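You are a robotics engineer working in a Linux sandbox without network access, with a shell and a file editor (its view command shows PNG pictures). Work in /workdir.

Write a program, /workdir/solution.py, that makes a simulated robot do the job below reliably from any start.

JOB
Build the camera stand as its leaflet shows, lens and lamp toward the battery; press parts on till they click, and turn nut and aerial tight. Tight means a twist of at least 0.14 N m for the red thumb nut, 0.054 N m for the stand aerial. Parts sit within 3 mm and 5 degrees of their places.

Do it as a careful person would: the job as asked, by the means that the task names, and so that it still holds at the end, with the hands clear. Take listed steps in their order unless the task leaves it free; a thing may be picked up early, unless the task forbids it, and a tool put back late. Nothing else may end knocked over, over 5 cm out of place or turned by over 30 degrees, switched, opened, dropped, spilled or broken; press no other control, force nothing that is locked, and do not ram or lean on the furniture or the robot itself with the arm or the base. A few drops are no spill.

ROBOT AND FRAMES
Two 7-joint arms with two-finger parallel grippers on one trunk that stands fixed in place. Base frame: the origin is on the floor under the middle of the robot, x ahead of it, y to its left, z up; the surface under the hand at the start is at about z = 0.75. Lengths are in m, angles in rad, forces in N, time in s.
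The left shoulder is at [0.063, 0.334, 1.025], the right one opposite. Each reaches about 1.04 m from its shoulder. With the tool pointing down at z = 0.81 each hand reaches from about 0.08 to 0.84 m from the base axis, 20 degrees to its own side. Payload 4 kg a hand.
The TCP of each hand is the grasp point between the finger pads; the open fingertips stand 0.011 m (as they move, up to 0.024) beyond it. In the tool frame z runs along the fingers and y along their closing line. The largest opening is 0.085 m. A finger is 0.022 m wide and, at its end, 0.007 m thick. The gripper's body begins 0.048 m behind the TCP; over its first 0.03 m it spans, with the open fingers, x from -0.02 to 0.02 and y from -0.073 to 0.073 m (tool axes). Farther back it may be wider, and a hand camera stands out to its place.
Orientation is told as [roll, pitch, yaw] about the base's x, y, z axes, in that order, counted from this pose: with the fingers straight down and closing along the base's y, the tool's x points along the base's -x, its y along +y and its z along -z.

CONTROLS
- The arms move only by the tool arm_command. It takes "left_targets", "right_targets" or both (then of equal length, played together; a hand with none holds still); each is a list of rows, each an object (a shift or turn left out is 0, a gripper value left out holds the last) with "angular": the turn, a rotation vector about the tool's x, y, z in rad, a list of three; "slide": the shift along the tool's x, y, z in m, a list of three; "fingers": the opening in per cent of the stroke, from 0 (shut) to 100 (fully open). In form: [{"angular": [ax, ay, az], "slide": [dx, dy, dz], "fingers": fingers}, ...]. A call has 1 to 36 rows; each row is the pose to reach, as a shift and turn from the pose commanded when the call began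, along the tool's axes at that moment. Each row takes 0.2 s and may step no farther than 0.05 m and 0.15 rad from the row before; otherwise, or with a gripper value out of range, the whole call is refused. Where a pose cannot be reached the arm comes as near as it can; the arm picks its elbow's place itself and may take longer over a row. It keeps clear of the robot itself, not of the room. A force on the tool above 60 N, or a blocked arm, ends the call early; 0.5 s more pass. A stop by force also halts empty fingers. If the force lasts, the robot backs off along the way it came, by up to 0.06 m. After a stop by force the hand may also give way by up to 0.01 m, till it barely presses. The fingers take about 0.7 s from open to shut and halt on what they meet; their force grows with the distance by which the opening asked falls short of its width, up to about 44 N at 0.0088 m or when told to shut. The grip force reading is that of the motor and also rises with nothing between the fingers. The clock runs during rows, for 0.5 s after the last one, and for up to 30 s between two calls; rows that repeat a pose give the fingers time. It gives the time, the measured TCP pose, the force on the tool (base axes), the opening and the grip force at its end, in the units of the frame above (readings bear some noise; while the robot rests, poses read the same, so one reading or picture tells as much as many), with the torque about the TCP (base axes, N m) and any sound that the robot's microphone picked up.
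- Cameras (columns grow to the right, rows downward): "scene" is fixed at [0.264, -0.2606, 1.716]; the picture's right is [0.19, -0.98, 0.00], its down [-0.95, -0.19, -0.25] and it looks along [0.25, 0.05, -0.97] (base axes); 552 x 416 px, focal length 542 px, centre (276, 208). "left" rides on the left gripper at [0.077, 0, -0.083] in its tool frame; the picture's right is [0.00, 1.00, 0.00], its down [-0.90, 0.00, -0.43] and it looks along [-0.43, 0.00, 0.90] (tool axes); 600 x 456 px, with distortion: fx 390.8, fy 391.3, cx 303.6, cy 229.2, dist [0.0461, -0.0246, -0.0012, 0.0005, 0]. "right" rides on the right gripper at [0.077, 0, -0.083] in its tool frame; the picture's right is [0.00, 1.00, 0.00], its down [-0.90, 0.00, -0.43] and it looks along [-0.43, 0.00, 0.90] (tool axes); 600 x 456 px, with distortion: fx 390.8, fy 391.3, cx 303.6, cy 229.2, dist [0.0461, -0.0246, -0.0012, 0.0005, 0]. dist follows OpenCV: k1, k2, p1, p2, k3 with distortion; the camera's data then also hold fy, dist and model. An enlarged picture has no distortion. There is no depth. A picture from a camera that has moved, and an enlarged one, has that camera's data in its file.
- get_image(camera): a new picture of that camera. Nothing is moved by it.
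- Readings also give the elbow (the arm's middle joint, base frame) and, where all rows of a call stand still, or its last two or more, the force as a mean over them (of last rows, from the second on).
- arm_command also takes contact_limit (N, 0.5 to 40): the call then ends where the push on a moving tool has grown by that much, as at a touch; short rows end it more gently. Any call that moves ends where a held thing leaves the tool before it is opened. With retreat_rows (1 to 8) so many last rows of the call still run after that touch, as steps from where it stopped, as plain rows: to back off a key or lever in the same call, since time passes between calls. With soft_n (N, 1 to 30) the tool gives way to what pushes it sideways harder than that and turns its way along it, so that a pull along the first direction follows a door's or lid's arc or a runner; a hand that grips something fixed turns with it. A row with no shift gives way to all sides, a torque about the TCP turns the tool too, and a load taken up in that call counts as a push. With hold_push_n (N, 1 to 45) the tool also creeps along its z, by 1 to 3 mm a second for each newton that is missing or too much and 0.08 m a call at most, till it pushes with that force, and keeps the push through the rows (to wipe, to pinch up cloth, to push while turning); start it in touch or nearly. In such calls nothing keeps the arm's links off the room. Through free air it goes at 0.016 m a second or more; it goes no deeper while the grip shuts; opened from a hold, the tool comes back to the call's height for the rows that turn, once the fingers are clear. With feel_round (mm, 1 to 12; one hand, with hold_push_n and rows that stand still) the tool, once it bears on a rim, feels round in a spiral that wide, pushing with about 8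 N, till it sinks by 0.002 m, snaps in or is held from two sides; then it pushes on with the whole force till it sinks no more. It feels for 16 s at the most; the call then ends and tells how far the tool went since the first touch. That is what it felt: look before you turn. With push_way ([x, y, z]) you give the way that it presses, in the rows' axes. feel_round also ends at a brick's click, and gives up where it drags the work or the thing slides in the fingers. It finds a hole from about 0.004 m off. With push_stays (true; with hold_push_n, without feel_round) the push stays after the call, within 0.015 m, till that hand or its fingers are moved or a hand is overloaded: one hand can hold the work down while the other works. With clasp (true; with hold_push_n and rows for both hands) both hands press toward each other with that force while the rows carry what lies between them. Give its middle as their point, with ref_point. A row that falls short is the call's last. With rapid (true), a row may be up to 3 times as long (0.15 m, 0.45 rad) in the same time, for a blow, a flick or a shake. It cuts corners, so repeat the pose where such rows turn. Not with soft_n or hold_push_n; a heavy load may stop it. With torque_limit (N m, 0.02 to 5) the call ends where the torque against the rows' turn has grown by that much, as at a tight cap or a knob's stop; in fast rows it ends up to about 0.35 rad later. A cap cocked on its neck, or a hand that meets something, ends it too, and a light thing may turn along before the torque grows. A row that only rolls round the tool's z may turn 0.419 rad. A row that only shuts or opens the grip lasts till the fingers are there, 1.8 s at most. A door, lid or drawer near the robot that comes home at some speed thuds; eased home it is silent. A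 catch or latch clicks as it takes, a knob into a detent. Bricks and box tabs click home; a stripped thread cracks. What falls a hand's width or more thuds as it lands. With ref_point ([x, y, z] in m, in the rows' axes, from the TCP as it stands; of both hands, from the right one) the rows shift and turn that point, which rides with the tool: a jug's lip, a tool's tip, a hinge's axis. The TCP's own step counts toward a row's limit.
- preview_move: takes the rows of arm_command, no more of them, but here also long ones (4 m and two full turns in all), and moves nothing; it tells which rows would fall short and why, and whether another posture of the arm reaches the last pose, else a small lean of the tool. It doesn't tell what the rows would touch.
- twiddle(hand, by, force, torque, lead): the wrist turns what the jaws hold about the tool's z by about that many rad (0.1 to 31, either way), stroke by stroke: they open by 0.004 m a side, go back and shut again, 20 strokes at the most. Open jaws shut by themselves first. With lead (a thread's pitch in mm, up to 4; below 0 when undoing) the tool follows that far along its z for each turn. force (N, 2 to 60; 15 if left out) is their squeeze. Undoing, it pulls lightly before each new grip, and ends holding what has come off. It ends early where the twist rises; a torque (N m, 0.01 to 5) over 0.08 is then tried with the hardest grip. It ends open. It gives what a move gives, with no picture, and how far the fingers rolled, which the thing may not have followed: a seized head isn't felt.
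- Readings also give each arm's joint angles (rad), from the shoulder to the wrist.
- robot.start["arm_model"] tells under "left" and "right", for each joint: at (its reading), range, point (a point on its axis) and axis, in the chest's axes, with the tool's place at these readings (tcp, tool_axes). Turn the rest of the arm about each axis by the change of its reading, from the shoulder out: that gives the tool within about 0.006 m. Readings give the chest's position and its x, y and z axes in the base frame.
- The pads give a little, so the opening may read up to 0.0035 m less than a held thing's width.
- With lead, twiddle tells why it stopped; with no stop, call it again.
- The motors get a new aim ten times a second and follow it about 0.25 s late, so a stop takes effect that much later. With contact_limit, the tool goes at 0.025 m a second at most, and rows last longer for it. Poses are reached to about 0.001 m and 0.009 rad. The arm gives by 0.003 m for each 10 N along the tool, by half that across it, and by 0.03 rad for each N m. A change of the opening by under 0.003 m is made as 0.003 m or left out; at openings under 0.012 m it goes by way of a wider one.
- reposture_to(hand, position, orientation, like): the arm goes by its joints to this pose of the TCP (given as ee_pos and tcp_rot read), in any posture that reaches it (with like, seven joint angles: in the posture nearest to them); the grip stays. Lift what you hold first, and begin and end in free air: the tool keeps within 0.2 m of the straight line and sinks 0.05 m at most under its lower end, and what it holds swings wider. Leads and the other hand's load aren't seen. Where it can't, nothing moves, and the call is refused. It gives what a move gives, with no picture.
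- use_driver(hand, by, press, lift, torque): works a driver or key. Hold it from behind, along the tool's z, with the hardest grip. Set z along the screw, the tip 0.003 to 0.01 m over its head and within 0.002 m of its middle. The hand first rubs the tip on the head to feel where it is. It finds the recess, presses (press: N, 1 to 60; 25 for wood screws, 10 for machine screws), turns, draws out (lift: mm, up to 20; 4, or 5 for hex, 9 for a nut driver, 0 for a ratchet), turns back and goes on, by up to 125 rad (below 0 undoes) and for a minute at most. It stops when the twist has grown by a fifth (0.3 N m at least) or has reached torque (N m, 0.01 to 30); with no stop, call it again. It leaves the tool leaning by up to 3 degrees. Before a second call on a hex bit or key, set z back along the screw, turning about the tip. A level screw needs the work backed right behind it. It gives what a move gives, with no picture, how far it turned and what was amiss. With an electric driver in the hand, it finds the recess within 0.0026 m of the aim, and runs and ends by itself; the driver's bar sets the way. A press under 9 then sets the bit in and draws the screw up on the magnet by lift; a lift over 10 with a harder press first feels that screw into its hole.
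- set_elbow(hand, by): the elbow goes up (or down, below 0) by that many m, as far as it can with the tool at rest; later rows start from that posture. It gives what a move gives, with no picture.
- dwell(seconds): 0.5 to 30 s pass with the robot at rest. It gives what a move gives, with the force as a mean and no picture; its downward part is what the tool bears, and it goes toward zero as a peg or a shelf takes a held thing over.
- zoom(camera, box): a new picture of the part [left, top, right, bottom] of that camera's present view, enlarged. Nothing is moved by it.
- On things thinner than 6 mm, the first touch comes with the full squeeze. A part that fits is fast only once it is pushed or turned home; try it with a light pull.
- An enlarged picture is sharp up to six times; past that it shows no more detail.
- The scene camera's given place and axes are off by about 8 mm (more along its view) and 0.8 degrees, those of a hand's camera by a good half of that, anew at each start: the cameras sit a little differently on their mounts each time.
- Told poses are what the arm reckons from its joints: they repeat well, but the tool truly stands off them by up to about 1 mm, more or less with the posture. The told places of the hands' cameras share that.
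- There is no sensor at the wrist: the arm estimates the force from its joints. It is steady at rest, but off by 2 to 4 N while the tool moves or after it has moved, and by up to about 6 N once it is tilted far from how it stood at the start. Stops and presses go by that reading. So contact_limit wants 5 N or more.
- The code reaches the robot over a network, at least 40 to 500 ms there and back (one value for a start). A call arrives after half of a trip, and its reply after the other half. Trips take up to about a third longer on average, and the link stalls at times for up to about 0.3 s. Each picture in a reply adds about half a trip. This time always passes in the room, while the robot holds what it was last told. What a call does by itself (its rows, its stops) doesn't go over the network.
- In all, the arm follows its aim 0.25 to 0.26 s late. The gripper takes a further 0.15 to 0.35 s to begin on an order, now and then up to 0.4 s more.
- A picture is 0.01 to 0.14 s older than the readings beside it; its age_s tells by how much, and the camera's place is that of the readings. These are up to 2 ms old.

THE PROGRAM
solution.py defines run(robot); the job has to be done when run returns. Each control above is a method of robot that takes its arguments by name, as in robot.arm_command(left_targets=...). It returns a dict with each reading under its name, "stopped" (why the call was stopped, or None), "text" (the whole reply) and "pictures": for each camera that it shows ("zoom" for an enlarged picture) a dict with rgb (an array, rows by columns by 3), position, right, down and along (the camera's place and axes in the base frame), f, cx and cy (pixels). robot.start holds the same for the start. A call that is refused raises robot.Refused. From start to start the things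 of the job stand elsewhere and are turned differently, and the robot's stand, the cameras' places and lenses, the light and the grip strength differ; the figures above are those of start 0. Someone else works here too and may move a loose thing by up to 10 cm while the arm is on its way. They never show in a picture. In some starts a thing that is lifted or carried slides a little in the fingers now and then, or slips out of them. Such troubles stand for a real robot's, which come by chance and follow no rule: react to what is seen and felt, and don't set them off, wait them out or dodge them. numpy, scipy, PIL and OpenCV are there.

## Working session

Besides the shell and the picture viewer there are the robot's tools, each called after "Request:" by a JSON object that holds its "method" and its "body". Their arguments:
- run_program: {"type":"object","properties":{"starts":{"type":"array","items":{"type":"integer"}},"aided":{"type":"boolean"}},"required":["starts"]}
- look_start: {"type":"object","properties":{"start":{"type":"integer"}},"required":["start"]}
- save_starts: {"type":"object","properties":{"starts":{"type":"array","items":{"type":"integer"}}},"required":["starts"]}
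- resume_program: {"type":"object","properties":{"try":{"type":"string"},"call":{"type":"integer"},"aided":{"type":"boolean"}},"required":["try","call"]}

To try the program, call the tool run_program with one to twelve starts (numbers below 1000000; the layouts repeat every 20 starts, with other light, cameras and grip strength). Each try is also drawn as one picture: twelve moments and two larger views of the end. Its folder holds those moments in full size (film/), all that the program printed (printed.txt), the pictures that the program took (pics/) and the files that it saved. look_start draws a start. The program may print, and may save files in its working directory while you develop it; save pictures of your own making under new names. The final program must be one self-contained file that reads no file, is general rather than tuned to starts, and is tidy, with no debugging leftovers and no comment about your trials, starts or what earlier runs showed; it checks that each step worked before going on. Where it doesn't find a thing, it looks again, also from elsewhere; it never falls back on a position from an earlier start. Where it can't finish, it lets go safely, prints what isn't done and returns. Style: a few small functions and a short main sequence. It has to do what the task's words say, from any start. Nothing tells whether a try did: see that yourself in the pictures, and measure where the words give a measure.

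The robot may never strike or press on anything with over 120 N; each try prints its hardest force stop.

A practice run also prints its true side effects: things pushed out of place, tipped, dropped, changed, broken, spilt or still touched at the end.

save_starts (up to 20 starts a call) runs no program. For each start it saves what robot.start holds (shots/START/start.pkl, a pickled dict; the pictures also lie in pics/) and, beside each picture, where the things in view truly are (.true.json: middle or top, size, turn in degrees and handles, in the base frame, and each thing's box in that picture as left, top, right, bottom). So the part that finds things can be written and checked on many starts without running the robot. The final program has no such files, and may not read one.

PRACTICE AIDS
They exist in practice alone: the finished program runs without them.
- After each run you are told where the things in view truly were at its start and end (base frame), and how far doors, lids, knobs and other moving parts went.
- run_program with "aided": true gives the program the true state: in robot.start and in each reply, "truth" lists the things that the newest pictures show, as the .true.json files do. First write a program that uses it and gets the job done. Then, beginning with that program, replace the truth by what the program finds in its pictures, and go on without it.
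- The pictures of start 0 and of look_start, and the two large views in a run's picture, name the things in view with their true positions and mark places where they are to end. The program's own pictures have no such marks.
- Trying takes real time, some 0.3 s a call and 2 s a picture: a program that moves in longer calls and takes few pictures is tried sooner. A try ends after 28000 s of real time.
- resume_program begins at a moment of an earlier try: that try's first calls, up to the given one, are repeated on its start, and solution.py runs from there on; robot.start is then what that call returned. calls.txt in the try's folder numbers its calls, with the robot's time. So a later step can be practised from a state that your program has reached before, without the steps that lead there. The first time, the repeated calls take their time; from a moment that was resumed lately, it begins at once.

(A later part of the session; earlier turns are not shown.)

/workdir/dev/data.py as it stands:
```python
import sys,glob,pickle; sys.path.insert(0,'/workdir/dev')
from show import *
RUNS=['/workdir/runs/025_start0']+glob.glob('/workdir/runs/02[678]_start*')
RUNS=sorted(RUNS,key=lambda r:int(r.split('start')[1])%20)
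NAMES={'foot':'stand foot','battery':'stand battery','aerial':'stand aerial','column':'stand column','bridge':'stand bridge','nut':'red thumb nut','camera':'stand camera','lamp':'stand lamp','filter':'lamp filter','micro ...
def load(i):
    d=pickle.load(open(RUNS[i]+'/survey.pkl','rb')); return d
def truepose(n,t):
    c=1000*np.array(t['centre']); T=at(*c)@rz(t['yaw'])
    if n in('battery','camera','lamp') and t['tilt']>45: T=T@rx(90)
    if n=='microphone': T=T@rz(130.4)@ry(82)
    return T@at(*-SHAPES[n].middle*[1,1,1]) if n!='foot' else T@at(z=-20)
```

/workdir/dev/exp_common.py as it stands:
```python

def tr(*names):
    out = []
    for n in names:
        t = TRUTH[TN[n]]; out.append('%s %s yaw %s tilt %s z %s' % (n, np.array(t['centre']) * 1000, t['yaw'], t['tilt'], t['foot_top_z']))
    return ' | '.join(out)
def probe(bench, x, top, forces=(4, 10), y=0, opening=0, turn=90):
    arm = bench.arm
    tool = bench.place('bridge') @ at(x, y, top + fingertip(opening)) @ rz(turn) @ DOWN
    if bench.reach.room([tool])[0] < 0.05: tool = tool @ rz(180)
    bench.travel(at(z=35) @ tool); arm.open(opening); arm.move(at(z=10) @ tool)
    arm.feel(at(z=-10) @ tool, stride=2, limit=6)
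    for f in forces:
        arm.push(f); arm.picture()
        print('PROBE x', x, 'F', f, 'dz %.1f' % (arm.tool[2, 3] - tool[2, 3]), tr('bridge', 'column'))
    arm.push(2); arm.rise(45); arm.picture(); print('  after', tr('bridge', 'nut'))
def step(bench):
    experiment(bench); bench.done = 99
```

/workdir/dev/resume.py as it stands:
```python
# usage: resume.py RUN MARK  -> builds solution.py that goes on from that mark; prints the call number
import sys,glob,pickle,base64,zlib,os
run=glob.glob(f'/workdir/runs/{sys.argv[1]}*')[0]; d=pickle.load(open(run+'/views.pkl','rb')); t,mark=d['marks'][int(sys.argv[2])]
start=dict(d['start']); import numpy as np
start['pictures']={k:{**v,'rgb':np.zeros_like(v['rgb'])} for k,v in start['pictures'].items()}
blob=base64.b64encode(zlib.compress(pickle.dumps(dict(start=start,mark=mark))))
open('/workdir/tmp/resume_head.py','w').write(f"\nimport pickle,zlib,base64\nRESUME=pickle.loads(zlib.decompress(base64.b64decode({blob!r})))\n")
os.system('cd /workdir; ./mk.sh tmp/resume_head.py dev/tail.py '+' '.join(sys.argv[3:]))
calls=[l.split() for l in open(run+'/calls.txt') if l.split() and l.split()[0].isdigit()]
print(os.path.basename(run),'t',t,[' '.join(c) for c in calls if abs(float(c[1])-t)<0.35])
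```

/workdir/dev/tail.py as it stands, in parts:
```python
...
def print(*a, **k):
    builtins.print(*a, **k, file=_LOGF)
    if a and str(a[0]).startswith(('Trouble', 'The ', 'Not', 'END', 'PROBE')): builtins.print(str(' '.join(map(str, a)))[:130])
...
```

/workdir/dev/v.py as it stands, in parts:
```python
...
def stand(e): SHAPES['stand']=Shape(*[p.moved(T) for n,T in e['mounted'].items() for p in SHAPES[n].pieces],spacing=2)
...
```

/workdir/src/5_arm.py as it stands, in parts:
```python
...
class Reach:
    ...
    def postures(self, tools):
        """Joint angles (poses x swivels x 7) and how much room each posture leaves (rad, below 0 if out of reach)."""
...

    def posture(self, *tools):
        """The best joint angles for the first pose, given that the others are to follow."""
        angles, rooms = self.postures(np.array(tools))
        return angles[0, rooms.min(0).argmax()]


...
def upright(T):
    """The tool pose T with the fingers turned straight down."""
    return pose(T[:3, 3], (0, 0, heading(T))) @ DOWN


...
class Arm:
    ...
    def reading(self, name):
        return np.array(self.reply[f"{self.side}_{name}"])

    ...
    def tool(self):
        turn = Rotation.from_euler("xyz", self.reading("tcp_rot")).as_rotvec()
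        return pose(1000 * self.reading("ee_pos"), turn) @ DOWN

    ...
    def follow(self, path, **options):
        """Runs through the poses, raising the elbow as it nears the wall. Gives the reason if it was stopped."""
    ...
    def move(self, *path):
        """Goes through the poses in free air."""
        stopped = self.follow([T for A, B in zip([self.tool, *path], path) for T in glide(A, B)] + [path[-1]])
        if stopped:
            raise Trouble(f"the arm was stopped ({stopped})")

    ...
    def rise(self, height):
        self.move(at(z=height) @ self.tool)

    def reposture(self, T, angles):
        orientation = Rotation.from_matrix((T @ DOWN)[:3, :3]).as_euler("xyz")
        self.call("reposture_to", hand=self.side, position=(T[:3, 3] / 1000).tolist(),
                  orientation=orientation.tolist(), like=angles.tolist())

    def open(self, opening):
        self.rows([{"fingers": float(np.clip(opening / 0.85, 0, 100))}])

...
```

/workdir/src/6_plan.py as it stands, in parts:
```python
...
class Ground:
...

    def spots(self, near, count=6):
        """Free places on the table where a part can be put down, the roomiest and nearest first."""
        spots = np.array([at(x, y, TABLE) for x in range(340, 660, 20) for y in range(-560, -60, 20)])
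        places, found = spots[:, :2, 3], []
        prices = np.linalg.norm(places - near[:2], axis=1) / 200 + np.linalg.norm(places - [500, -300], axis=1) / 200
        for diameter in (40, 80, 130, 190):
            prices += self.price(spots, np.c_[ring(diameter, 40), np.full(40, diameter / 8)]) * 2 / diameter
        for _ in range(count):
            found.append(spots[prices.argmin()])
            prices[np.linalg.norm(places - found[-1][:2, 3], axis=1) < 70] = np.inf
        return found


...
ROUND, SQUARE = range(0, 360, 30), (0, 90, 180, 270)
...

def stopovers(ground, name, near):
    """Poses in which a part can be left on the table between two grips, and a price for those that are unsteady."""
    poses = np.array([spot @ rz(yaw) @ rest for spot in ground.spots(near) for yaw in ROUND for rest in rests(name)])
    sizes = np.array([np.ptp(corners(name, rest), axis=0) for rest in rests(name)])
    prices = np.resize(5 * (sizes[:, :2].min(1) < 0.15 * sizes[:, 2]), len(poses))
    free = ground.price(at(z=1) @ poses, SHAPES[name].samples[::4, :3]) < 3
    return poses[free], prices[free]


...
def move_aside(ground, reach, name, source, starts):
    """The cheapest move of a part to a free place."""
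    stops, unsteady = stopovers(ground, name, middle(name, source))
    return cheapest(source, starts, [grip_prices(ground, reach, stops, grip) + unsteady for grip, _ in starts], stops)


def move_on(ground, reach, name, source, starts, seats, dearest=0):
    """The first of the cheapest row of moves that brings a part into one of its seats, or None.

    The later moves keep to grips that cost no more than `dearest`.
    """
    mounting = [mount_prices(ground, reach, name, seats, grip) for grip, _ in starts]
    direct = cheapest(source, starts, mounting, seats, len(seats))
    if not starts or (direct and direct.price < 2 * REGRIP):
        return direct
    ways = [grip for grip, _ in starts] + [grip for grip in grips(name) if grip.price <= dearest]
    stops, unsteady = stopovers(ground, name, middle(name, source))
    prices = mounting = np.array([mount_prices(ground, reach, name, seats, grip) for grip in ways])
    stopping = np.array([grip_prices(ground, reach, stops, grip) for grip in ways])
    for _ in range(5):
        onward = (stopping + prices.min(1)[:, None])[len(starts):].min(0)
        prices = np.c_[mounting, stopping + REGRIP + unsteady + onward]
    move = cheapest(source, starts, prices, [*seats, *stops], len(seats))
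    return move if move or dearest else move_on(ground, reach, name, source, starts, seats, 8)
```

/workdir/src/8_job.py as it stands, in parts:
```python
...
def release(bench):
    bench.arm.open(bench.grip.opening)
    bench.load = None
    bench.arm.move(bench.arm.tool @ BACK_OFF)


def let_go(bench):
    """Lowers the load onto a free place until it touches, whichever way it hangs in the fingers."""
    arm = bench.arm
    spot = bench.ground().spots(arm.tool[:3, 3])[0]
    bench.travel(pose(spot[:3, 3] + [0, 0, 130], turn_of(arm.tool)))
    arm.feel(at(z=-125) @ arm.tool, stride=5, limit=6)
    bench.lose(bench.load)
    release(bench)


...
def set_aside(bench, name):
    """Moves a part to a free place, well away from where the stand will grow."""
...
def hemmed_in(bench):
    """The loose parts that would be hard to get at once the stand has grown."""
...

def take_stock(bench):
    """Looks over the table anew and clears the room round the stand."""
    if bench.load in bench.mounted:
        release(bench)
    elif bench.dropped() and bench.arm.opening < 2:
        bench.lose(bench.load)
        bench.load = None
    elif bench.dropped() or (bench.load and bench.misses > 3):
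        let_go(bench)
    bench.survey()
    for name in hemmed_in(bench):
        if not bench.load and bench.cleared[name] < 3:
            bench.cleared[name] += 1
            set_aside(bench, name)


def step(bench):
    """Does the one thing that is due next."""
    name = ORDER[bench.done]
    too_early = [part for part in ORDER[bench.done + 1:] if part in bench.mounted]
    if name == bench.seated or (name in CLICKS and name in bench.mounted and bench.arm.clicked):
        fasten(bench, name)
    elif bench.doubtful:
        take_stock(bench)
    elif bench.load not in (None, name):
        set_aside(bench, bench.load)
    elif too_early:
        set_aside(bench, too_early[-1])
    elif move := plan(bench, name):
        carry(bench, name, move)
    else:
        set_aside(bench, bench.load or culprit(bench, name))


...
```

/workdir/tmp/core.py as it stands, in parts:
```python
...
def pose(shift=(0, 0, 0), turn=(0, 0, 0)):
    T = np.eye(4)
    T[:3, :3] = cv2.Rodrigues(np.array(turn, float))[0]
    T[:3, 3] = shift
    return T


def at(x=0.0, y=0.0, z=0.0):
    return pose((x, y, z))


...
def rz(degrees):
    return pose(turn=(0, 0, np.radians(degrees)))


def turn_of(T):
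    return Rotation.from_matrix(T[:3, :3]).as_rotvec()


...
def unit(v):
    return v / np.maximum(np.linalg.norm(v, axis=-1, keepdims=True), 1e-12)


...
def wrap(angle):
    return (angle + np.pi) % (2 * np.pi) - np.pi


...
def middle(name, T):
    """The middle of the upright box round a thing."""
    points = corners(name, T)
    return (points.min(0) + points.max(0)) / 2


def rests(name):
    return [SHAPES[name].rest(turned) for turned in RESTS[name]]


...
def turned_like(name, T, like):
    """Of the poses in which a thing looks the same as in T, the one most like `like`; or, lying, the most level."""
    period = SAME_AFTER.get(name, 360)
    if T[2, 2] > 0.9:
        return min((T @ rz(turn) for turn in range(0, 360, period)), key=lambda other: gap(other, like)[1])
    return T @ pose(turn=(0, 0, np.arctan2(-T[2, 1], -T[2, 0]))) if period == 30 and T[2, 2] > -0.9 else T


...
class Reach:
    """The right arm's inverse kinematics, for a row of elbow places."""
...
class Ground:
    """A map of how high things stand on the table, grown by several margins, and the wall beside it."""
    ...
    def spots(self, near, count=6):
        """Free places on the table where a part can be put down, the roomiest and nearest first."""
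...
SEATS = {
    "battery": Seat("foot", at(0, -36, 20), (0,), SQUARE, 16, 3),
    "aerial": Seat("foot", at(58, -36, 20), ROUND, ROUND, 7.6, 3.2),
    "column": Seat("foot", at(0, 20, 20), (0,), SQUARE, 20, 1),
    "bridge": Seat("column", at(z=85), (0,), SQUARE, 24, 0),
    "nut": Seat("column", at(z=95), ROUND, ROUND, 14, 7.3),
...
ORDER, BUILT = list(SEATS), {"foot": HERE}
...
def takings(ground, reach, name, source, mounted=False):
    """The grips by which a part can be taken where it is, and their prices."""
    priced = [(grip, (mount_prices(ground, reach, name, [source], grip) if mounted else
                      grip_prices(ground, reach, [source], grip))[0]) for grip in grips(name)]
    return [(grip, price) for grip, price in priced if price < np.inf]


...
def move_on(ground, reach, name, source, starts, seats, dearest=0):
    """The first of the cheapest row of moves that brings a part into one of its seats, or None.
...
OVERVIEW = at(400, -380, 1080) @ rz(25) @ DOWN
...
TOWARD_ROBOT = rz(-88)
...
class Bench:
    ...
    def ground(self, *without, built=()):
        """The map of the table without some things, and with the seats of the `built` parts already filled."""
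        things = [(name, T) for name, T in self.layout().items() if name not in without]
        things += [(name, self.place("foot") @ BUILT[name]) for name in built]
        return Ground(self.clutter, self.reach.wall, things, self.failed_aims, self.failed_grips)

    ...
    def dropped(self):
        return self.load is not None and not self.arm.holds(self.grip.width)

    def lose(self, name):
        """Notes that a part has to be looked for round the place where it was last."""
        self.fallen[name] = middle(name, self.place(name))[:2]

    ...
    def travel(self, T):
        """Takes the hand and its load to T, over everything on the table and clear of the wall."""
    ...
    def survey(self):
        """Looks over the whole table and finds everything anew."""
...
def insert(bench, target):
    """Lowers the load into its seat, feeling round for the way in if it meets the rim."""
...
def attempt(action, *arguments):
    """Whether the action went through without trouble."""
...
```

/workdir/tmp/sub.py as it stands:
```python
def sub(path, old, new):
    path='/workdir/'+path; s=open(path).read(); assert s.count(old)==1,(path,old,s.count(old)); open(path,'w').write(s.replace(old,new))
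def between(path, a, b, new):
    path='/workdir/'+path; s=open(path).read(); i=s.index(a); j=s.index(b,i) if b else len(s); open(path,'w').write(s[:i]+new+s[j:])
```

Request:
{"method": "resume_program", "body": {"try": "048_start37", "call": 315, "aided": true}}

```text
start 37: the program ran to its end; ended at 1030 s after 30 calls; force stops 0; side effects: none; picture: runs/050_start37/film.png
truly, at the start (base frame, m): stand foot middle [0.478, -0.266, 0.77], turned -91.0 degrees; stand bridge middle [0.581, -0.317, 0.759], turned -87.0 degrees; lamp filter middle [0.615, -0.075, 0.781], turned 0.0 degrees; stand battery middle [0.687, -0.347, 0.758], turned -104.0 degrees; stand aerial middle [0.555, -0.075, 0.791], turned -90.0 degrees; stand column middle [0.588, -0.435, 0.805], turned -87.0 degrees; red thumb nut middle [0.641, -0.219, 0.757], turned 64.0 degrees; stand camera middle [0.379, -0.032, 0.768], turned -20.0 degrees; stand lamp middle [0.696, -0.126, 0.766], turned 71.0 degrees; plug-in microphone middle [0.587, -0.144, 0.758], turned -48.0 degrees; thumb nut middle [0.46, 0.05, 0.757], turned -90.0 degrees; pack cover middle [0.48, 0.2, 0.754], turned -90.0 degrees; contact board middle [0.605, 0.05, 0.754], turned 0.0 degrees; pack base middle [0.565, 0.2, 0.8], turned -90.0 degrees; battery cell middle [0.69, 0.119, 0.786], turned -90.0 degrees; battery cell middle [0.69, 0.152, 0.786], turned -90.0 degrees
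truly, at the end (base frame, m): stand foot middle [0.477, -0.267, 0.77], turned -91.0 degrees; stand bridge middle [0.497, -0.268, 0.865], turned -92.0 degrees; lamp filter middle [0.615, -0.075, 0.781], turned 0.0 degrees; stand battery middle [0.441, -0.266, 0.795], turned 90.0 degrees; stand aerial middle [0.44, -0.324, 0.808], turned -38.0 degrees; stand column middle [0.497, -0.267, 0.825], turned -91.0 degrees; red thumb nut middle [0.497, -0.267, 0.872], turned 66.0 degrees; stand camera middle [0.379, -0.08, 0.774], turned 30.0 degrees; stand lamp middle [0.696, -0.126, 0.766], turned 71.0 degrees; plug-in microphone middle [0.587, -0.144, 0.758], turned -48.0 degrees; cell spacer middle [0.605, 0.35, 0.755], turned 0.0 degrees; pack cover middle [0.48, 0.2, 0.754], turned -90.0 degrees; pack base middle [0.565, 0.2, 0.8], turned -90.0 degrees
PROBE begin t980 [0.04, 1.6, -2.07, 1.9, -1.71, -2.05, 3.06] 362 [374.1 -74.  859. ]
PROBE travel t993 [-0.79, 0.14, -0.73, 1.64, -3.05, -1.41, 0.48] 317 [ 400.4 -379.4 1080.2]
Trouble: reposture_to was refused (it found no way there; nothing moved).
PROBE reposture t993 [-0.79, 0.14, -0.73, 1.64, -3.05, -1.41, 0.48] 317 [ 400.4 -379.4 1080.2]
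The camera stand is built.
END t 1029.6 elbow 165 calls 25 pics 4 real 51
```

```bash
cd /workdir/tmp && cat > ed.py <<'E'
from sub import *
sub('src/5_arm.py','''    def open(self, opening):''','''    def straighten_wrist(self):
        """Brings the hand in line with the forearm and untwists the two."""
        T, angles = self.tool, self.reading("joint angles")
        wrist = T[:3, 3] - self.reach.hand * T[:3, 2]
        turn = abs(angles[5]) * unit(np.cross(T[:3, 2], wrist - 1000 * self.reading("elbow")))
        path = [pose(wrist, share * turn) @ at(*-wrist) @ T for share in np.linspace(0.1, 1, 10)]
        self.move(*path)
        self.reposture(path[-1], np.r_[self.reading("joint angles")[:4], 0, 0, wrap(angles[4] + angles[6])])

    def open(self, opening):''')
E
python3 ed.py; cd ..; cat > tmp/e3.py <<'E'
def experiment(bench):
    arm = bench.arm
    def st(tag): print('PROBE', tag, 't%d' % arm.reply['t'], np.round(arm.reading('joint angles'), 2).tolist(), round(1000 * arm.reading('elbow')[1] - bench.reach.wall), arm.tool[:3, 3])
    st('begin')
    attempt(bench.travel, OVERVIEW); st('travel')
    attempt(arm.straighten_wrist); st('straight')
    attempt(arm.reposture, OVERVIEW, bench.reach.posture(OVERVIEW)); st('reposture'); print(arm.reply['text'][:600])
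def straighten(bench): pass
E
python3 dev/resume.py 048_start37 22 dev/exp_common.py tmp/e3.py; cat tmp/p1.txt
```

```text
048_start37 t 980.2 ['315 980.2 s arm_command']
 0 |bat 14(0,0) 8(-35,55) 1 |aer 2 |col 1 |bri 2 |nut 2 |cam 13(0,0) 7(-35,55) 2 |lam 15(0,0) 7(55,-35) 1 |fil 2 |mic 25(-43,-43) 16(47,-35)   34s
 1 |bat 16(0,0) 8(55,-35) 2 |aer 2 |col 2 |bri 2 |nut 2 |cam 12(-35,55) 6 |lam 13(-35,-35) 7(-35,55) 2 |fil 3 |mic 28(0,0)*6w59 17(47,-35)   30s
 2 |bat 7(-35,55) 2 |aer 1 |col 1 |bri 2 |nut 2 |cam 15(0,0) 7(-35,55) 3 |lam 13(-35,-35) 8(55,-35) 1 |fil 3 |mic 23(8,8) 16(47,-35)   32s
 3 |bat 14(0,0) 7(-35,55) 1 |aer 2 |col 1 |bri 2 |nut 1 |cam 14(0,0) 7(55,-35) 1 |lam 13(0,0) 8(-35,55) 1 |fil 2 |mic 36(0,0)*10w59 16(47,-35)   31s
 4 |bat 14(35,35) 8(-35,55) 2 |aer 2 |col 1 |bri 1 |nut 7 |cam 15(0,0) 8(55,-35) 1 |lam 17(0,0) 9(-35,55) 2 |fil 2 |mic 23(-8,-8) 16(47,-35)   34s
 5 |bat 14(0,0) 8(-35,55) 1 |aer FAIL73 early 0 |col 1 |bri 2 |nut 1 |cam 9(-35,55) 1 |lam 14(0,0) 8(-35,55) 2 |fil 2 |mic 28(27,27) 16(47,-35)   39s
 6 |bat 15(0,0) 8(-35,55) 2 |aer 2 |col 0 |bri 3 |nut 2 |cam 8(55,-35) 2 |lam 15(0,0) 8(-35,55) 2 |fil 2 |mic 33(0,0)*10w21 16(47,-35)   28s
 7 |bat 14(0,0) 8(-35,55) 2 |aer 1 |col 1 |bri 3 |nut 2 |cam 14(-35,-35) 9(-35,55) 2 |lam 14(0,0) 8(-35,55) 1 |fil 2 |mic 28(0,0)*6w59 17(47,-35)   31s
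 8 |bat 11(-35,55) 2 |aer 2 |col 3 |bri 19(0,0)*8w30 3 |nut 2 |cam 8(-35,55) 2 |lam 9(55,-35) 2 |fil 3 |mic 24(-43,-43) 17(47,-35)   21s
 9 |bat 8(55,-35) 2 |aer 1 |col 1 |bri 3 |nut 2 |cam 14(-35,55) 2 |lam 15(0,0) 8(55,-35) 1 |fil 3 |mic 23(8,8) 16(47,-35)   25s
10 |bat 14(0,0) 8(-35,55) 2 |aer 2 |col 1 |bri 10(-35,-35) 2 |nut 2 |cam 14(-35,55) 2 |lam FAIL16 early 4 |fil 2 |mic 17(47,-35)   32s
11 |bat 20(0,0)*6w48 9(-35,55) 1 |aer 1 |col 1 |bri 3 |nut 1 |cam 13(0,0) 7(-35,55) 1 |lam 7(55,-35) 2 |fil 2 |mic FAIL0 early 5   22s
12 |bat 13(0,0) 8(-35,55) 2 |aer 2 |col 1 |bri 2 |nut 2 |cam 10(-35,55) 2 |lam 9(-35,55) 2 |fil 3 |mic 22(8,8) 16(47,-35)   23s
13 |bat 13(0,0) 8(-35,55) 2 |aer 2 |col 1 |bri 1 |nut 2 |cam 13(0,0) 7(-35,55) 2 |lam 13(-35,-35) 7(-35,55) 2 |fil 2 |mic 18(47,-35)   30s
14 |bat 13(0,0) 7(-35,55) 2 |aer 2 |col 1 |bri 3 |nut 3 |cam 12(-35,55) 2 |lam 14(0,0) 9(-35,55) 2 |fil 2 |mic 33(0,0)*8w59 16(47,-35)   27s
15 |bat 9(-35,55) 1 |aer 2 |col 1 |bri 16(35,35)*5w30 1 |nut 2 |cam 24(0,0)*6w48 8(55,-35) 1 |lam 23(0,0)*8w52 10(-35,55) 2 |fil 2 |mic 17(47,-35)   25s
16 |bat 8(-35,55) 2 |aer 3 |col 2 |bri 3 |nut 2 |cam 7(-35,55) 2 |lam 13(0,0) 8(-35,55) 2 |fil 3 |mic 19(47,-35)   25s
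17 |bat 15(0,0) 8(55,-35) 1 |aer 2 |col 1 |bri 2 |nut 1 |cam 13(0,0) 7(-35,55) 1 |lam 13(0,0) 7(-35,55) 1 |fil 2 |mic 22(-8,-8) 17(47,-35)   34s
18 |bat 15(0,0) 9(-35,55) 3 |aer 2 |col 1 |bri 2 |nut 2 |cam 13(0,0) 7(55,-35) 1 |lam 13(0,0) 7(-35,55) 2 |fil 3 |mic 22(8,8) 16(47,-35)   30s
19 |bat 9(-35,55) 1 |aer 1 |col 2 |bri 2 |nut 2 |cam 13(0,0) 8(-35,55) 2 |lam 13(0,0) 7(-35,55) 1 |fil 2 |mic 23(8,8) 16(47,-35)   29s
```

Request:
{"method": "resume_program", "body": {"try": "048_start37", "call": 315, "aided": true}}

```text
start 37: the program ran to its end; ended at 1018 s after 11 calls; force stops 0; side effects: none; picture: runs/051_start37/film.png
truly, at the start (base frame, m): stand foot middle [0.478, -0.266, 0.77], turned -91.0 degrees; stand bridge middle [0.581, -0.317, 0.759], turned -87.0 degrees; lamp filter middle [0.615, -0.075, 0.781], turned 0.0 degrees; stand battery middle [0.687, -0.347, 0.758], turned -104.0 degrees; stand aerial middle [0.555, -0.075, 0.791], turned -90.0 degrees; stand column middle [0.588, -0.435, 0.805], turned -87.0 degrees; red thumb nut middle [0.641, -0.219, 0.757], turned 64.0 degrees; stand camera middle [0.379, -0.032, 0.768], turned -20.0 degrees; stand lamp middle [0.696, -0.126, 0.766], turned 71.0 degrees; plug-in microphone middle [0.587, -0.144, 0.758], turned -48.0 degrees; thumb nut middle [0.46, 0.05, 0.757], turned -90.0 degrees; pack cover middle [0.48, 0.2, 0.754], turned -90.0 degrees; contact board middle [0.605, 0.05, 0.754], turned 0.0 degrees; pack base middle [0.565, 0.2, 0.8], turned -90.0 degrees; battery cell middle [0.69, 0.119, 0.786], turned -90.0 degrees; battery cell middle [0.69, 0.152, 0.786], turned -90.0 degrees
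truly, at the end (base frame, m): stand foot middle [0.477, -0.267, 0.77], turned -91.0 degrees; stand bridge middle [0.497, -0.268, 0.865], turned -92.0 degrees; lamp filter middle [0.615, -0.075, 0.781], turned 0.0 degrees; stand battery middle [0.441, -0.266, 0.795], turned 90.0 degrees; stand aerial middle [0.44, -0.324, 0.808], turned -38.0 degrees; stand column middle [0.497, -0.267, 0.825], turned -91.0 degrees; red thumb nut middle [0.497, -0.267, 0.872], turned 66.0 degrees; stand camera middle [0.379, -0.08, 0.774], turned 30.0 degrees; stand lamp middle [0.696, -0.126, 0.766], turned 71.0 degrees; plug-in microphone middle [0.587, -0.144, 0.758], turned -48.0 degrees; cell spacer middle [0.605, 0.35, 0.755], turned 0.0 degrees; pack cover middle [0.48, 0.2, 0.754], turned -90.0 degrees; pack base middle [0.565, 0.2, 0.8], turned -90.0 degrees
PROBE begin t980 [0.04, 1.6, -2.07, 1.9, -1.71, -2.05, 3.06] 362 [374.1 -74.  859. ]
PROBE travel t993 [-0.79, 0.13, -0.73, 1.65, -3.06, -1.4, 0.49] 320 [ 400.4 -379.3 1079.5]
PROBE straight t1007 [-0.84, 0.14, -0.8, 1.65, -2.61, 0.0, 0.04] 315 [ 704.6 -389.1 1335.7]
PROBE reposture t1015 [0.87, 0.12, 1.16, 1.69, -0.11, 1.4, -2.41] 396 [ 400.3 -379.8 1079.7]
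The camera stand is built.
END t 1017.7 elbow 165 calls 11 pics 0 real 35
```

```bash
cd /workdir && cat > tmp/t.py <<'E'
import sys; sys.path.insert(0,'dev')
from data import *
import core
np.set_printoptions(precision=1,suppress=True,linewidth=200)
F={**pickle.load(open('tmp/found0.pkl','rb')),**pickle.load(open('tmp/found1.pkl','rb'))}
CAL=pickle.load(open('tmp/cal.pkl','rb'))
i=10
K,C,edge=F[i]; P={n:turned_like(n,T,TOWARD_ROBOT) for n,T in CAL[i][1].items()}; r=Reach(load(i)['start']); r.wall=edge
print(edge,{n:T[:2,3] for n,T in P.items()})
for n in ORDER[:6]: P[n]=P[SEATS[n].parent]@SEATS[n].pose
n='lamp'; s=SEATS[n]
g=Ground(C,edge,[(o,T) for o,T in P.items() if o!=n],[],collections.Counter()); seat=P[s.parent]@s.pose
print([x[:2,3] for x in g.spots(middle(n,P[n]),12)])
st=takings(g,r,n,P[n])
for c in (6,9,12):
    Ground.spots.__defaults__=(c,)
    m=move_on(g,r,n,P[n],st,[seat]); print(c, m and (m.price,m.target[:3,3]))
im=np.clip(g.levels[0]*2,0,255).astype('u1'); Image.fromarray(im[::-1,::-1]).resize((im.shape[1]*1,im.shape[0]*1)).save('tmp/a.png')
E
python3 tmp/t.py
```

```text
-690.0 {'foot': array([ 530.5, -294.2]), 'battery': array([ 517.3, -147.1]), 'aerial': array([555.1, -74.2]), 'column': array([ 609.7, -411.3]), 'bridge': array([ 634.8, -285.4]), 'nut': array([ 490.4, -421. ]), 'camera': array([393.7,  -2.3]), 'lamp': array([ 705.1, -428.6]), 'filter': array([614.9, -74.9]), 'microphone': array([ 715.1, -276.4]), 'rack': array([555., -75.])}
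[array([ 640., -440.]), array([ 580., -480.]), array([ 640., -520.]), array([ 500., -460.]), array([ 540., -540.]), array([ 420., -440.]), array([ 380., -340.]), array([ 460., -520.]), array([ 380., -260.]), array([ 340., -400.]), array([ 380., -500.]), array([ 440., -160.])]
6 None
9 (np.float64(20.904880209508512), array([ 640. , -545.9,  770.8]))
12 (np.float64(20.790085888737686), array([ 640. , -545.9,  770.8]))
```

View /workdir/tmp/a.png

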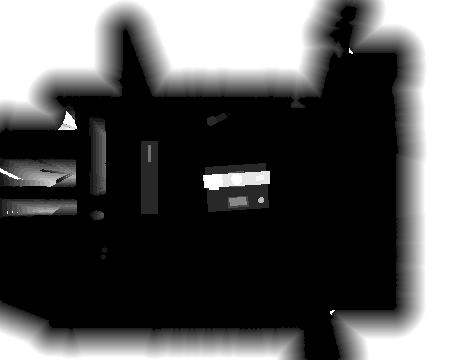

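```bash
cd /workdir/tmp && cat > ed.py <<'E'
from sub import *
sub('src/6_plan.py','def spots(self, near, count=6):','def spots(self, near, count):')
sub('src/6_plan.py','def stopovers(ground, name, near):','def stopovers(ground, name, near, count):')
sub('src/6_plan.py','''    poses = np.array([spot @ rz(yaw) @ rest for spot in ground.spots(near) for yaw in ROUND for rest in rests(name)])
''','''    spots = ground.spots(near, count)
    poses = np.array([spot @ rz(yaw) @ rest for spot in spots for yaw in ROUND for rest in rests(name)])
''')
sub('src/6_plan.py','''    stops, unsteady = stopovers(ground, name, middle(name, source))
    return cheapest''','''    stops, unsteady = stopovers(ground, name, middle(name, source), 10)
    return cheapest''')
sub('src/6_plan.py','seats, dearest=0):','seats, thorough=False):')
sub('src/6_plan.py','''    The later moves keep to grips that cost no more than `dearest`.
''','''    The later moves keep to the best grips and the nearest free places, unless these lead nowhere.
''')
sub('src/6_plan.py','''if grip.price <= dearest]
    stops, unsteady = stopovers(ground, name, middle(name, source))
''','''if grip.price <= (8 if thorough else 0)]
    stops, unsteady = stopovers(ground, name, middle(name, source), 14 if thorough else 7)
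''')
sub('src/6_plan.py','move if move or dearest else move_on(ground, reach, name, source, starts, seats, 8)','move if move or thorough else move_on(ground, reach, name, source, starts, seats, True)')
sub('src/8_job.py','spots(arm.tool[:3, 3])[0]','spots(arm.tool[:3, 3], 1)[0]')
between('src/5_arm.py','    def straighten_wrist','    def open(','''    def unbend_wrist(self):
        """Brings the hand in line with the forearm."""
        T, bend = self.tool, abs(self.reading("joint angles")[5])
        wrist = T[:3, 3] - self.reach.hand * T[:3, 2]
        turn = bend * unit(np.cross(T[:3, 2], wrist - 1000 * self.reading("elbow")))
        self.move(*[pose(wrist, share * turn) @ at(*-wrist) @ T for share in np.linspace(0.1, 1, 10)])

''')
sub('src/8_job.py','''def take_stock(bench):
    """Looks over the table anew and clears the room round the stand."""
''','''def take_stock(bench):
    """Frees the hand if need be, looks over the table anew and clears the room round the stand."""
''')
sub('src/8_job.py','''def step(bench):''','''def right_the_wrist(bench):
    """Turns a wrist that has gone inside out the right way round again."""
    bench.travel(OVERVIEW)
    bench.arm.unbend_wrist()
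    bench.arm.reposture(OVERVIEW, bench.reach.posture(OVERVIEW))


def step(bench):''')
sub('src/8_job.py','''    elif bench.doubtful:
''','''    elif bench.arm.reading("joint angles")[5] < 0:
        right_the_wrist(bench)
    elif bench.doubtful:
''')
E
python3 ed.py; cd ..; grep -n "stopovers\|spots(" tmp/*.py | grep -v core | cut -c1-120
```

```text
tmp/ed.py:2:sub('src/6_plan.py','def spots(self, near, count=6):','def spots(self, near, count):')
tmp/ed.py:3:sub('src/6_plan.py','def stopovers(ground, name, near):','def stopovers(ground, name, near, count):')
tmp/ed.py:4:sub('src/6_plan.py','''    poses = np.array([spot @ rz(yaw) @ rest for spot in ground.spots(near) for yaw in
tmp/ed.py:5:''','''    spots = ground.spots(near, count)
tmp/ed.py:8:sub('src/6_plan.py','''    stops, unsteady = stopovers(ground, name, middle(name, source))
tmp/ed.py:9:    return cheapest''','''    stops, unsteady = stopovers(ground, name, middle(name, source), 10)
tmp/ed.py:16:    stops, unsteady = stopovers(ground, name, middle(name, source))
tmp/ed.py:18:    stops, unsteady = stopovers(ground, name, middle(name, source), 14 if thorough else 7)
tmp/ed.py:21:sub('src/8_job.py','spots(arm.tool[:3, 3])[0]','spots(arm.tool[:3, 3], 1)[0]')
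tmp/inject2.py:8:        seats = [s @ rz(y) @ rests(name)[LAY[name]] for s in ground.spots(np.array([450, -300]), 3) for
tmp/plan2.py:12:        g=Ground(C,edge,[(o,T) for o,T in P.items() if o!=n],[],collections.Counter()); T=g.spots(np.arr
tmp/t.py:13:print([x[:2,3] for x in g.spots(middle(n,P[n]),12)])
```

```bash
cd /workdir/tmp && cat > ed.py <<'E'
from sub import *
between('src/8_job.py','def take_stock(','def step(','''def right_the_wrist(arm):
    """Turns a wrist that has gone inside out the right way round again, high over the table."""
    arm.rise(OVERVIEW[2, 3] - arm.tool[2, 3])
    arm.move(pose(OVERVIEW[:3, 3], turn_of(upright(arm.tool))))
    arm.unbend_wrist()
    arm.reposture(OVERVIEW)


def take_stock(bench):
    """Frees the hand if need be, looks over the table anew and clears the room round the stand."""
    if bench.load in bench.mounted:
        release(bench)
    if bench.arm.reading("joint angles")[5] < 0.05:
        right_the_wrist(bench.arm)
    if bench.dropped() and bench.arm.opening < 2:
        bench.lose(bench.load)
        bench.load = None
    elif bench.dropped() or (bench.load and bench.misses > 3):
        let_go(bench)
    bench.survey()
    for name in hemmed_in(bench):
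        if not bench.load and bench.cleared[name] < 3:
            bench.cleared[name] += 1
            set_aside(bench, name)


''')
sub('src/8_job.py','''    elif bench.arm.reading("joint angles")[5] < 0:
        right_the_wrist(bench)
''','')
sub('src/8_job.py','bench.arm.reposture(OVERVIEW, bench.reach.posture(OVERVIEW))','bench.arm.reposture(OVERVIEW)')
sub('src/5_arm.py','def reposture(self, T, angles):','def reposture(self, T):')
sub('src/5_arm.py','like=angles.tolist())','like=self.reach.posture(T).tolist())')
sub('src/5_arm.py','''    def posture(self, *tools):
        """The best joint angles for the first pose, given that the others are to follow."""
        angles, rooms = self.postures(np.array(tools))
        return angles[0, rooms.min(0).argmax()]
''','''    def posture(self, T):
        """The best joint angles for a pose."""
        angles, rooms = self.postures(T[None])
        return angles[0, rooms.argmax()]
''')
E
python3 ed.py; cd ..; grep -n "posture(" src/*; sed -i 's/g.spots(np.array(\(\[[^]]*\]\)))/g.spots(np.array(\1),6)/' tmp/plan2.py; cat tmp/plan2.py; cat > tmp/stop.py <<'E'

# dev only: stops once so many steps are done
_step2 = step
def step(bench):
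    _step2(bench)
    if bench.done >= STOP: bench.done = 99; globals()['straighten'] = lambda b: None
E
echo "STOP=2" > tmp/s.py; python3 dev/resume.py 048_start38 9 tmp/s.py tmp/stop.py
```

```text
src/5_arm.py:74:    def posture(self, T):
src/5_arm.py:189:    def reposture(self, T):
src/5_arm.py:192:                  orientation=orientation.tolist(), like=self.reach.posture(T).tolist())
src/7_bench.py:76:        spin += 2 * np.pi * round((self.reach.posture(T)[6] - arm.reading("joint angles")[6] - spin) / 2 / np.pi)
src/8_job.py:295:    arm.reposture(OVERVIEW)
src/8_job.py:339:        bench.arm.reposture(OVERVIEW)
import sys; sys.path.insert(0,'dev')
from data import *
import time
F={**pickle.load(open('tmp/found0.pkl','rb')),**pickle.load(open('tmp/found1.pkl','rb'))}
CAL=pickle.load(open('tmp/cal.pkl','rb')); st=pickle.load(open('/workdir/runs/043_start0/views.pkl','rb'))['start']
sl=lambda t: round(np.degrees(np.arctan2(t[2,0],-t[2,2])))
for i in eval(sys.argv[1]):
    K,C,edge=F[i]; P0={n:turned_like(n,T,TOWARD_ROBOT) for n,T in CAL[i][1].items()}; r=Reach(load(i)['start']); r.wall=edge; line=f'{i:2d} {P0["foot"][:2,3].round()} {np.degrees(heading(P0["foot"])):.0f} w{edge:.0f}'
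    for arg in sys.argv[2:]:
        n,k=arg.split(':'); P=dict(P0); s=SEATS[n]; line+=f' |{arg[:3]}{k}'
        for o in ORDER[:ORDER.index(n)]: P[o]=P['foot']@BUILT[o]
        g=Ground(C,edge,[(o,T) for o,T in P.items() if o!=n],[],collections.Counter()); T=g.spots(np.array([450,-300]),6)[0]@rz(37*i)@rests(n)[int(k)]; seat=P['foot']@BUILT[n]
        for k in range(5):
            st=takings(g,r,n,T); m=move_on(g,r,n,T,st,[seat@rz(t) for t in s.turns])
            if not m: line+=f' FAIL{len(st)}'; break
            line+=f' {m.price:.0f}({sl(T@m.grip.pose)},{sl(m.target@m.grip.pose)})'+(f'*{m.grip.price:.0f}w{m.grip.width:.0f}' if m.grip.price else ''); T=m.target
            if m.final: break
    print(line,flush=True)
048_start38 t 499.0 ['176 499.0 s arm_command', '177 499.1 s get_image']
```

Request:
{"method": "resume_program", "body": {"try": "048_start38", "call": 176, "aided": true}}

```text
start 38: the program ran to its end; ended at 2908 s after 744 calls; force stops 0; side effects: none; picture: runs/052_start38/film.png
truly, at the start (base frame, m): stand foot middle [0.431, -0.33, 0.77], turned -112.0 degrees; stand bridge middle [0.497, -0.519, 0.759], turned -1.0 degrees; lamp filter middle [0.615, -0.075, 0.781], turned 0.0 degrees; stand battery middle [0.625, -0.412, 0.758], turned 77.0 degrees; stand aerial middle [0.555, -0.075, 0.791], turned -90.0 degrees; stand column middle [0.561, -0.337, 0.805], turned -56.0 degrees; red thumb nut middle [0.576, -0.212, 0.757], turned 19.0 degrees; stand camera middle [0.397, -0.142, 0.768], turned -104.0 degrees; stand lamp middle [0.662, -0.502, 0.766], turned 32.0 degrees; plug-in microphone middle [0.543, -0.018, 0.758], turned -69.0 degrees; thumb nut middle [0.46, 0.05, 0.757], turned -90.0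 degrees; pack cover middle [0.48, 0.2, 0.754], turned -90.0 degrees; contact board middle [0.605, 0.05, 0.754], turned 0.0 degrees; pack base middle [0.565, 0.2, 0.8], turned -90.0 degrees; camera stand leaflet middle [0.847, -0.334, 0.883], turned -91.0 degrees
truly, at the end (base frame, m): stand foot middle [0.43, -0.33, 0.77], turned -112.0 degrees; stand bridge middle [0.497, -0.519, 0.759], turned -1.0 degrees; lamp filter middle [0.615, -0.075, 0.781], turned 0.0 degrees; stand battery middle [0.397, -0.317, 0.794], turned -112.0 degrees; stand aerial middle [0.415, -0.382, 0.776], turned -108.0 degrees; stand column middle [0.561, -0.337, 0.805], turned -56.0 degrees; red thumb nut middle [0.576, -0.212, 0.757], turned 19.0 degrees; stand camera middle [0.397, -0.142, 0.768], turned -104.0 degrees; stand lamp middle [0.662, -0.502, 0.766], turned 32.0 degrees; plug-in microphone middle [0.543, -0.018, 0.759], turned -69.0 degrees; cell spacer middle [0.605, 0.35, 0.755], turned 0.0 degrees; pack cover middle [0.48, 0.2, 0.754], turned -90.0 degrees; pack base middle [0.565, 0.2, 0.8], turned -90.0 degrees
Trouble: the aerial did not come off the stand.
Trouble: the aerial is not where it should be.
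Trouble: the aerial is not where it should be.
Trouble: the aerial is not to be seen.
Trouble: the aerial is not to be seen.
Trouble: the aerial is not to be seen.
Trouble: the aerial is not to be seen.
Trouble: the arm fell short of its aim.
Trouble: the arm fell short of its aim.
Trouble: the arm fell short of its aim.
Trouble: the arm fell short of its aim.
Trouble: the arm fell short of its aim.
Trouble: the arm fell short of its aim.
Trouble: the arm fell short of its aim.
Trouble: the arm fell short of its aim.
Trouble: the arm fell short of its aim.
Trouble: the arm fell short of its aim.
Trouble: the arm fell short of its aim.
Trouble: the arm fell short of its aim.
Trouble: the arm fell short of its aim.
Trouble: the arm fell short of its aim.
Trouble: the arm fell short of its aim.
Trouble: the arm fell short of its aim.
Trouble: the arm fell short of its aim.
Trouble: the arm fell short of its aim.
Trouble: the arm fell short of its aim.
Trouble: the arm fell short of its aim.
Trouble: the arm fell short of its aim.
Trouble: the arm fell short of its aim.
Trouble: the arm fell short of its aim.
Not done: aerial, column, bridge, nut, camera, lamp, filter, microphone.
END t 2907.6 elbow 262 calls 446 pics 354 real 3232
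```

```bash
cd /workdir && head -70 runs/052_start38/log.txt | cut -c1-210
```

```text
-- mark 0 t499.0 real 0
== aerial t499 MOUNT price 2.2 grip 13/31 *0 slant 0 0 [ 374.5 -369.7  773.1] -> [ 374.1 -370.   770. ]
   see#0 take/sight foot [ 0.4  0.8 -0. ] [ 0.  -0.   0.1] 0.67 true-err [-1.3 -0.2 -0. ] 
   see#1 take/sight aerial [ 0.2 -0.5  0. ] [-0.   0.  -2.9] 0.94 true-err [-1.4  0.6 -0.6] 
   t528 take/unscrew/twiddle {'torque': 0.22} [ 374.3 -371.4  823.6] F [-0.5  0.3 -0.4] w 18.8 -3.142  
   t546 take/unscrew/twiddle {'torque': 0.11} [ 374.4 -372.1  824. ] F [-0.5  0.  -0.5] w 18.8 -0.035 the twist at the wrist rose to the torque asked for 
   t548 take/lift_off/feel  [0.6 1.8 8.8] F [-1.6 -0.5 11.1] w 12.3  row 3: touch commanded pose now lies on the row's line, a 
Trouble: the aerial did not come off the stand.
-- mark 1 t548.7 real 62
   see#2 take_stock/survey/check_seat/seated aerial [ 0.4 -0.5 -1.2] [-0.8  1.  -0. ] 0.18 true-err [-42.1  12.1  33.2] 
   see#3 take_stock/survey/check_seat/seated column [-1.1  0.2 -0.2] [ 0.8 -0.4 -1.1] 0.16 true-err [-113.7    1.7   19.3] 
  survey t590 # [4] wall -687.5 missing [] moved {} off {'aerial': 513}
-- mark 2 t590.2 real 130
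   inspect#14 aerial 1 [0.49, 0.49, 0.43, 0.42] [8.6 1. ] up [-1.  0. -0.]
   inspect#15 aerial 2 [0.33, 0.33, 0.32, 0.31] [9.  2.6] up [-1. -0. -0.]
   inspect#16 aerial 3 [0.31, 0.31, 0.31, 0.31] [4.4 0.3] up [-1.  0. -0.]
Trouble: the aerial is not where it should be.
-- mark 3 t632.2 real 163
   !travel take_stock/survey/look_from [ 346.2 -470.1 1080. ] [2.5 0.4] q [ -0.3   0.1   4.3  17.3   0.   14.  -26.8] model [  9.6   1.7  16.1  17.4  -1.7  14.1 -24.7]
   see#17 take_stock/survey/check_seat/seated aerial [1.2 0.5 3.4] [ 1.3 -0.1  0. ] 0.16 true-err [-42.2  11.8  34.7] 
   see#18 take_stock/survey/check_seat/seated column [-4.  -0.5  1.8] [1.5 0.2 1.9] 0.17 true-err [-114.1    4.4   21.3] 
  survey t679 # [19] wall -687.5 missing [] moved {} off {'aerial': 512}
-- mark 4 t679.4 real 235
   inspect#29 aerial 3 [0.41, 0.37, 0.36, 0.35] [4.  3.9] up [-1.   0.1 -0. ]
Trouble: the aerial is not where it should be.
-- mark 5 t726.9 real 270
   !travel take_stock/survey/look_from [ 339.5 -476.4 1080. ] [3.  0.5] q [ -1.1   0.1   3.7  17.4   0.   14.  -26.5] model [  9.8   1.7  16.5  17.5  -1.7  14.1 -24.4]
   see#30 take_stock/survey/check_seat/seated aerial [ 0.2 -0.7  1.6] [0.7 1.1 0. ] 0.17 true-err [-42.9  12.3  32.9] 
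   see#31 take_stock/survey/check_seat/seated column [-1.1 -0.8 -0.1] [ 0.9 -1.1  8.2] 0.19 true-err [-114.5    2.8   19.4] 
  survey t773 # [32] wall -687.5 missing ['aerial'] moved {} off {}
-- mark 6 t773.5 real 343
Trouble: the aerial is not to be seen.
-- mark 7 t773.5 real 343
   see#42 take_stock/survey/check_seat/seated aerial [1.1 0.4 2.2] [ 0.7 -0.2 -0. ] 0.17 true-err [-42.1  12.   33.6] 
   see#43 take_stock/survey/check_seat/seated column [-0.9  0.2  3. ] [ 1.4 -0.8  0.2] 0.19 true-err [-114.2    2.1   22.5] 
  survey t841 # [44] wall -687.5 missing ['aerial'] moved {} off {}
-- mark 8 t841.9 real 437
Trouble: the aerial is not to be seen.
-- mark 9 t841.9 real 437
   see#54 take_stock/survey/check_seat/seated aerial [ 0.4 -0.3  1.4] [1.1 0.1 0.1] 0.15 true-err [-42.7  12.6  32.7] 
   see#55 take_stock/survey/check_seat/seated column [-1.   0.4  3.7] [ 1.2  0.  -0.6] 0.18 true-err [-114.1    1.3   23.2] 
  survey t909 # [56] wall -687.5 missing ['aerial'] moved {} off {}
-- mark 10 t909.9 real 537
Trouble: the aerial is not to be seen.
-- mark 11 t909.9 real 537
   see#66 take_stock/survey/check_seat/seated aerial [1.2 0.4 3.2] [ 0.7 -0.4 -0.1] 0.2 true-err [-41.9  11.8  34.5] 
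   see#67 take_stock/survey/check_seat/seated column [-2.5 -0.6  1.9] [ 1.  -0.7  1.6] 0.19 true-err [-114.     3.7   21.4] 
  survey t978 # [68] wall -687.5 missing ['aerial'] moved {} off {}
-- mark 12 t978.0 real 644
Trouble: the aerial is not to be seen.
-- mark 13 t978.0 real 644
   see#78 take_stock/survey/check_seat/seated aerial [ 0.1 -0.5  1.3] [2.4 1.2 0. ] 0.14 true-err [-43.7  12.5  32.6] 
   see#79 take_stock/survey/check_seat/seated column [-2.7 -0.6  3. ] [ 1.1 -0.3  0.7] 0.17 true-err [-114.1    3.3   22.5] 
  survey t1046 # [80] wall -687.5 missing [] moved {} off {'aerial': 558}
-- mark 14 t1046.0 real 761
   !travel starts/inspect/look_round/look_from [679.4  74.1 879.9] [26.7  0.8] q [  5.8  13.1   2.1   0.4  -2.1  17.8 -26.6] model [  5.9  13.5  -0.    0.    0.   17.9 -26.8]
Trouble: the arm fell short of its aim.
-- mark 15 t1082.3 real 801
   see#90 take_stock/survey/check_seat/seated aerial [0.8 0.1 1.9] [ 0.3  0.2 -0. ] 0.17 true-err [-41.8  11.7  33.3] 
   see#91 take_stock/survey/check_seat/seated column [-3.1 -0.3  2.4] [ 0.4  1.8 -0.9] 0.15 true-err [-113.9    1.7   21.9] 
  survey t1123 # [92] wall -687.5 missing [] moved {} off {'aerial': 558}
-- mark 16 t1123.8 real 898
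   !travel starts/inspect/look_round/look_from [724.5 100.3 879.9] [93.9  0.3] q [ 5.7 12.8 -0.5  0.3  0.5 18.4 -5.8] model [ 5.8 13.7 -0.   0.   0.  17.8 -5.8]
Trouble: the arm fell short of its aim.
-- mark 17 t1160.6 real 935
   !travel take_stock/survey/look_from [ 350.  -478.9 1080. ] [2.5 0.4] q [  1.5   0.4   6.6  17.2  -0.2  14.  -26.2] model [  8.4   1.7  15.1  17.2  -1.7  14.1 -24.5]
   see#102 take_stock/survey/check_seat/seated aerial [-1.6 -1.1 -0.1] [ 2.2  1.4 -0.1] 0.18 true-err [-43.5  14.2  31.2] 
   see#103 take_stock/survey/check_seat/seated column [-2.2 -1.4  2.6] [ 1.6  0.1 -2.8] 0.17 true-err [-115.6    3.2   22.1] 
  survey t1202 # [104] wall -687.5 missing [] moved {} off {'aerial': 558}
-- mark 18 t1202.4 real 1031
```

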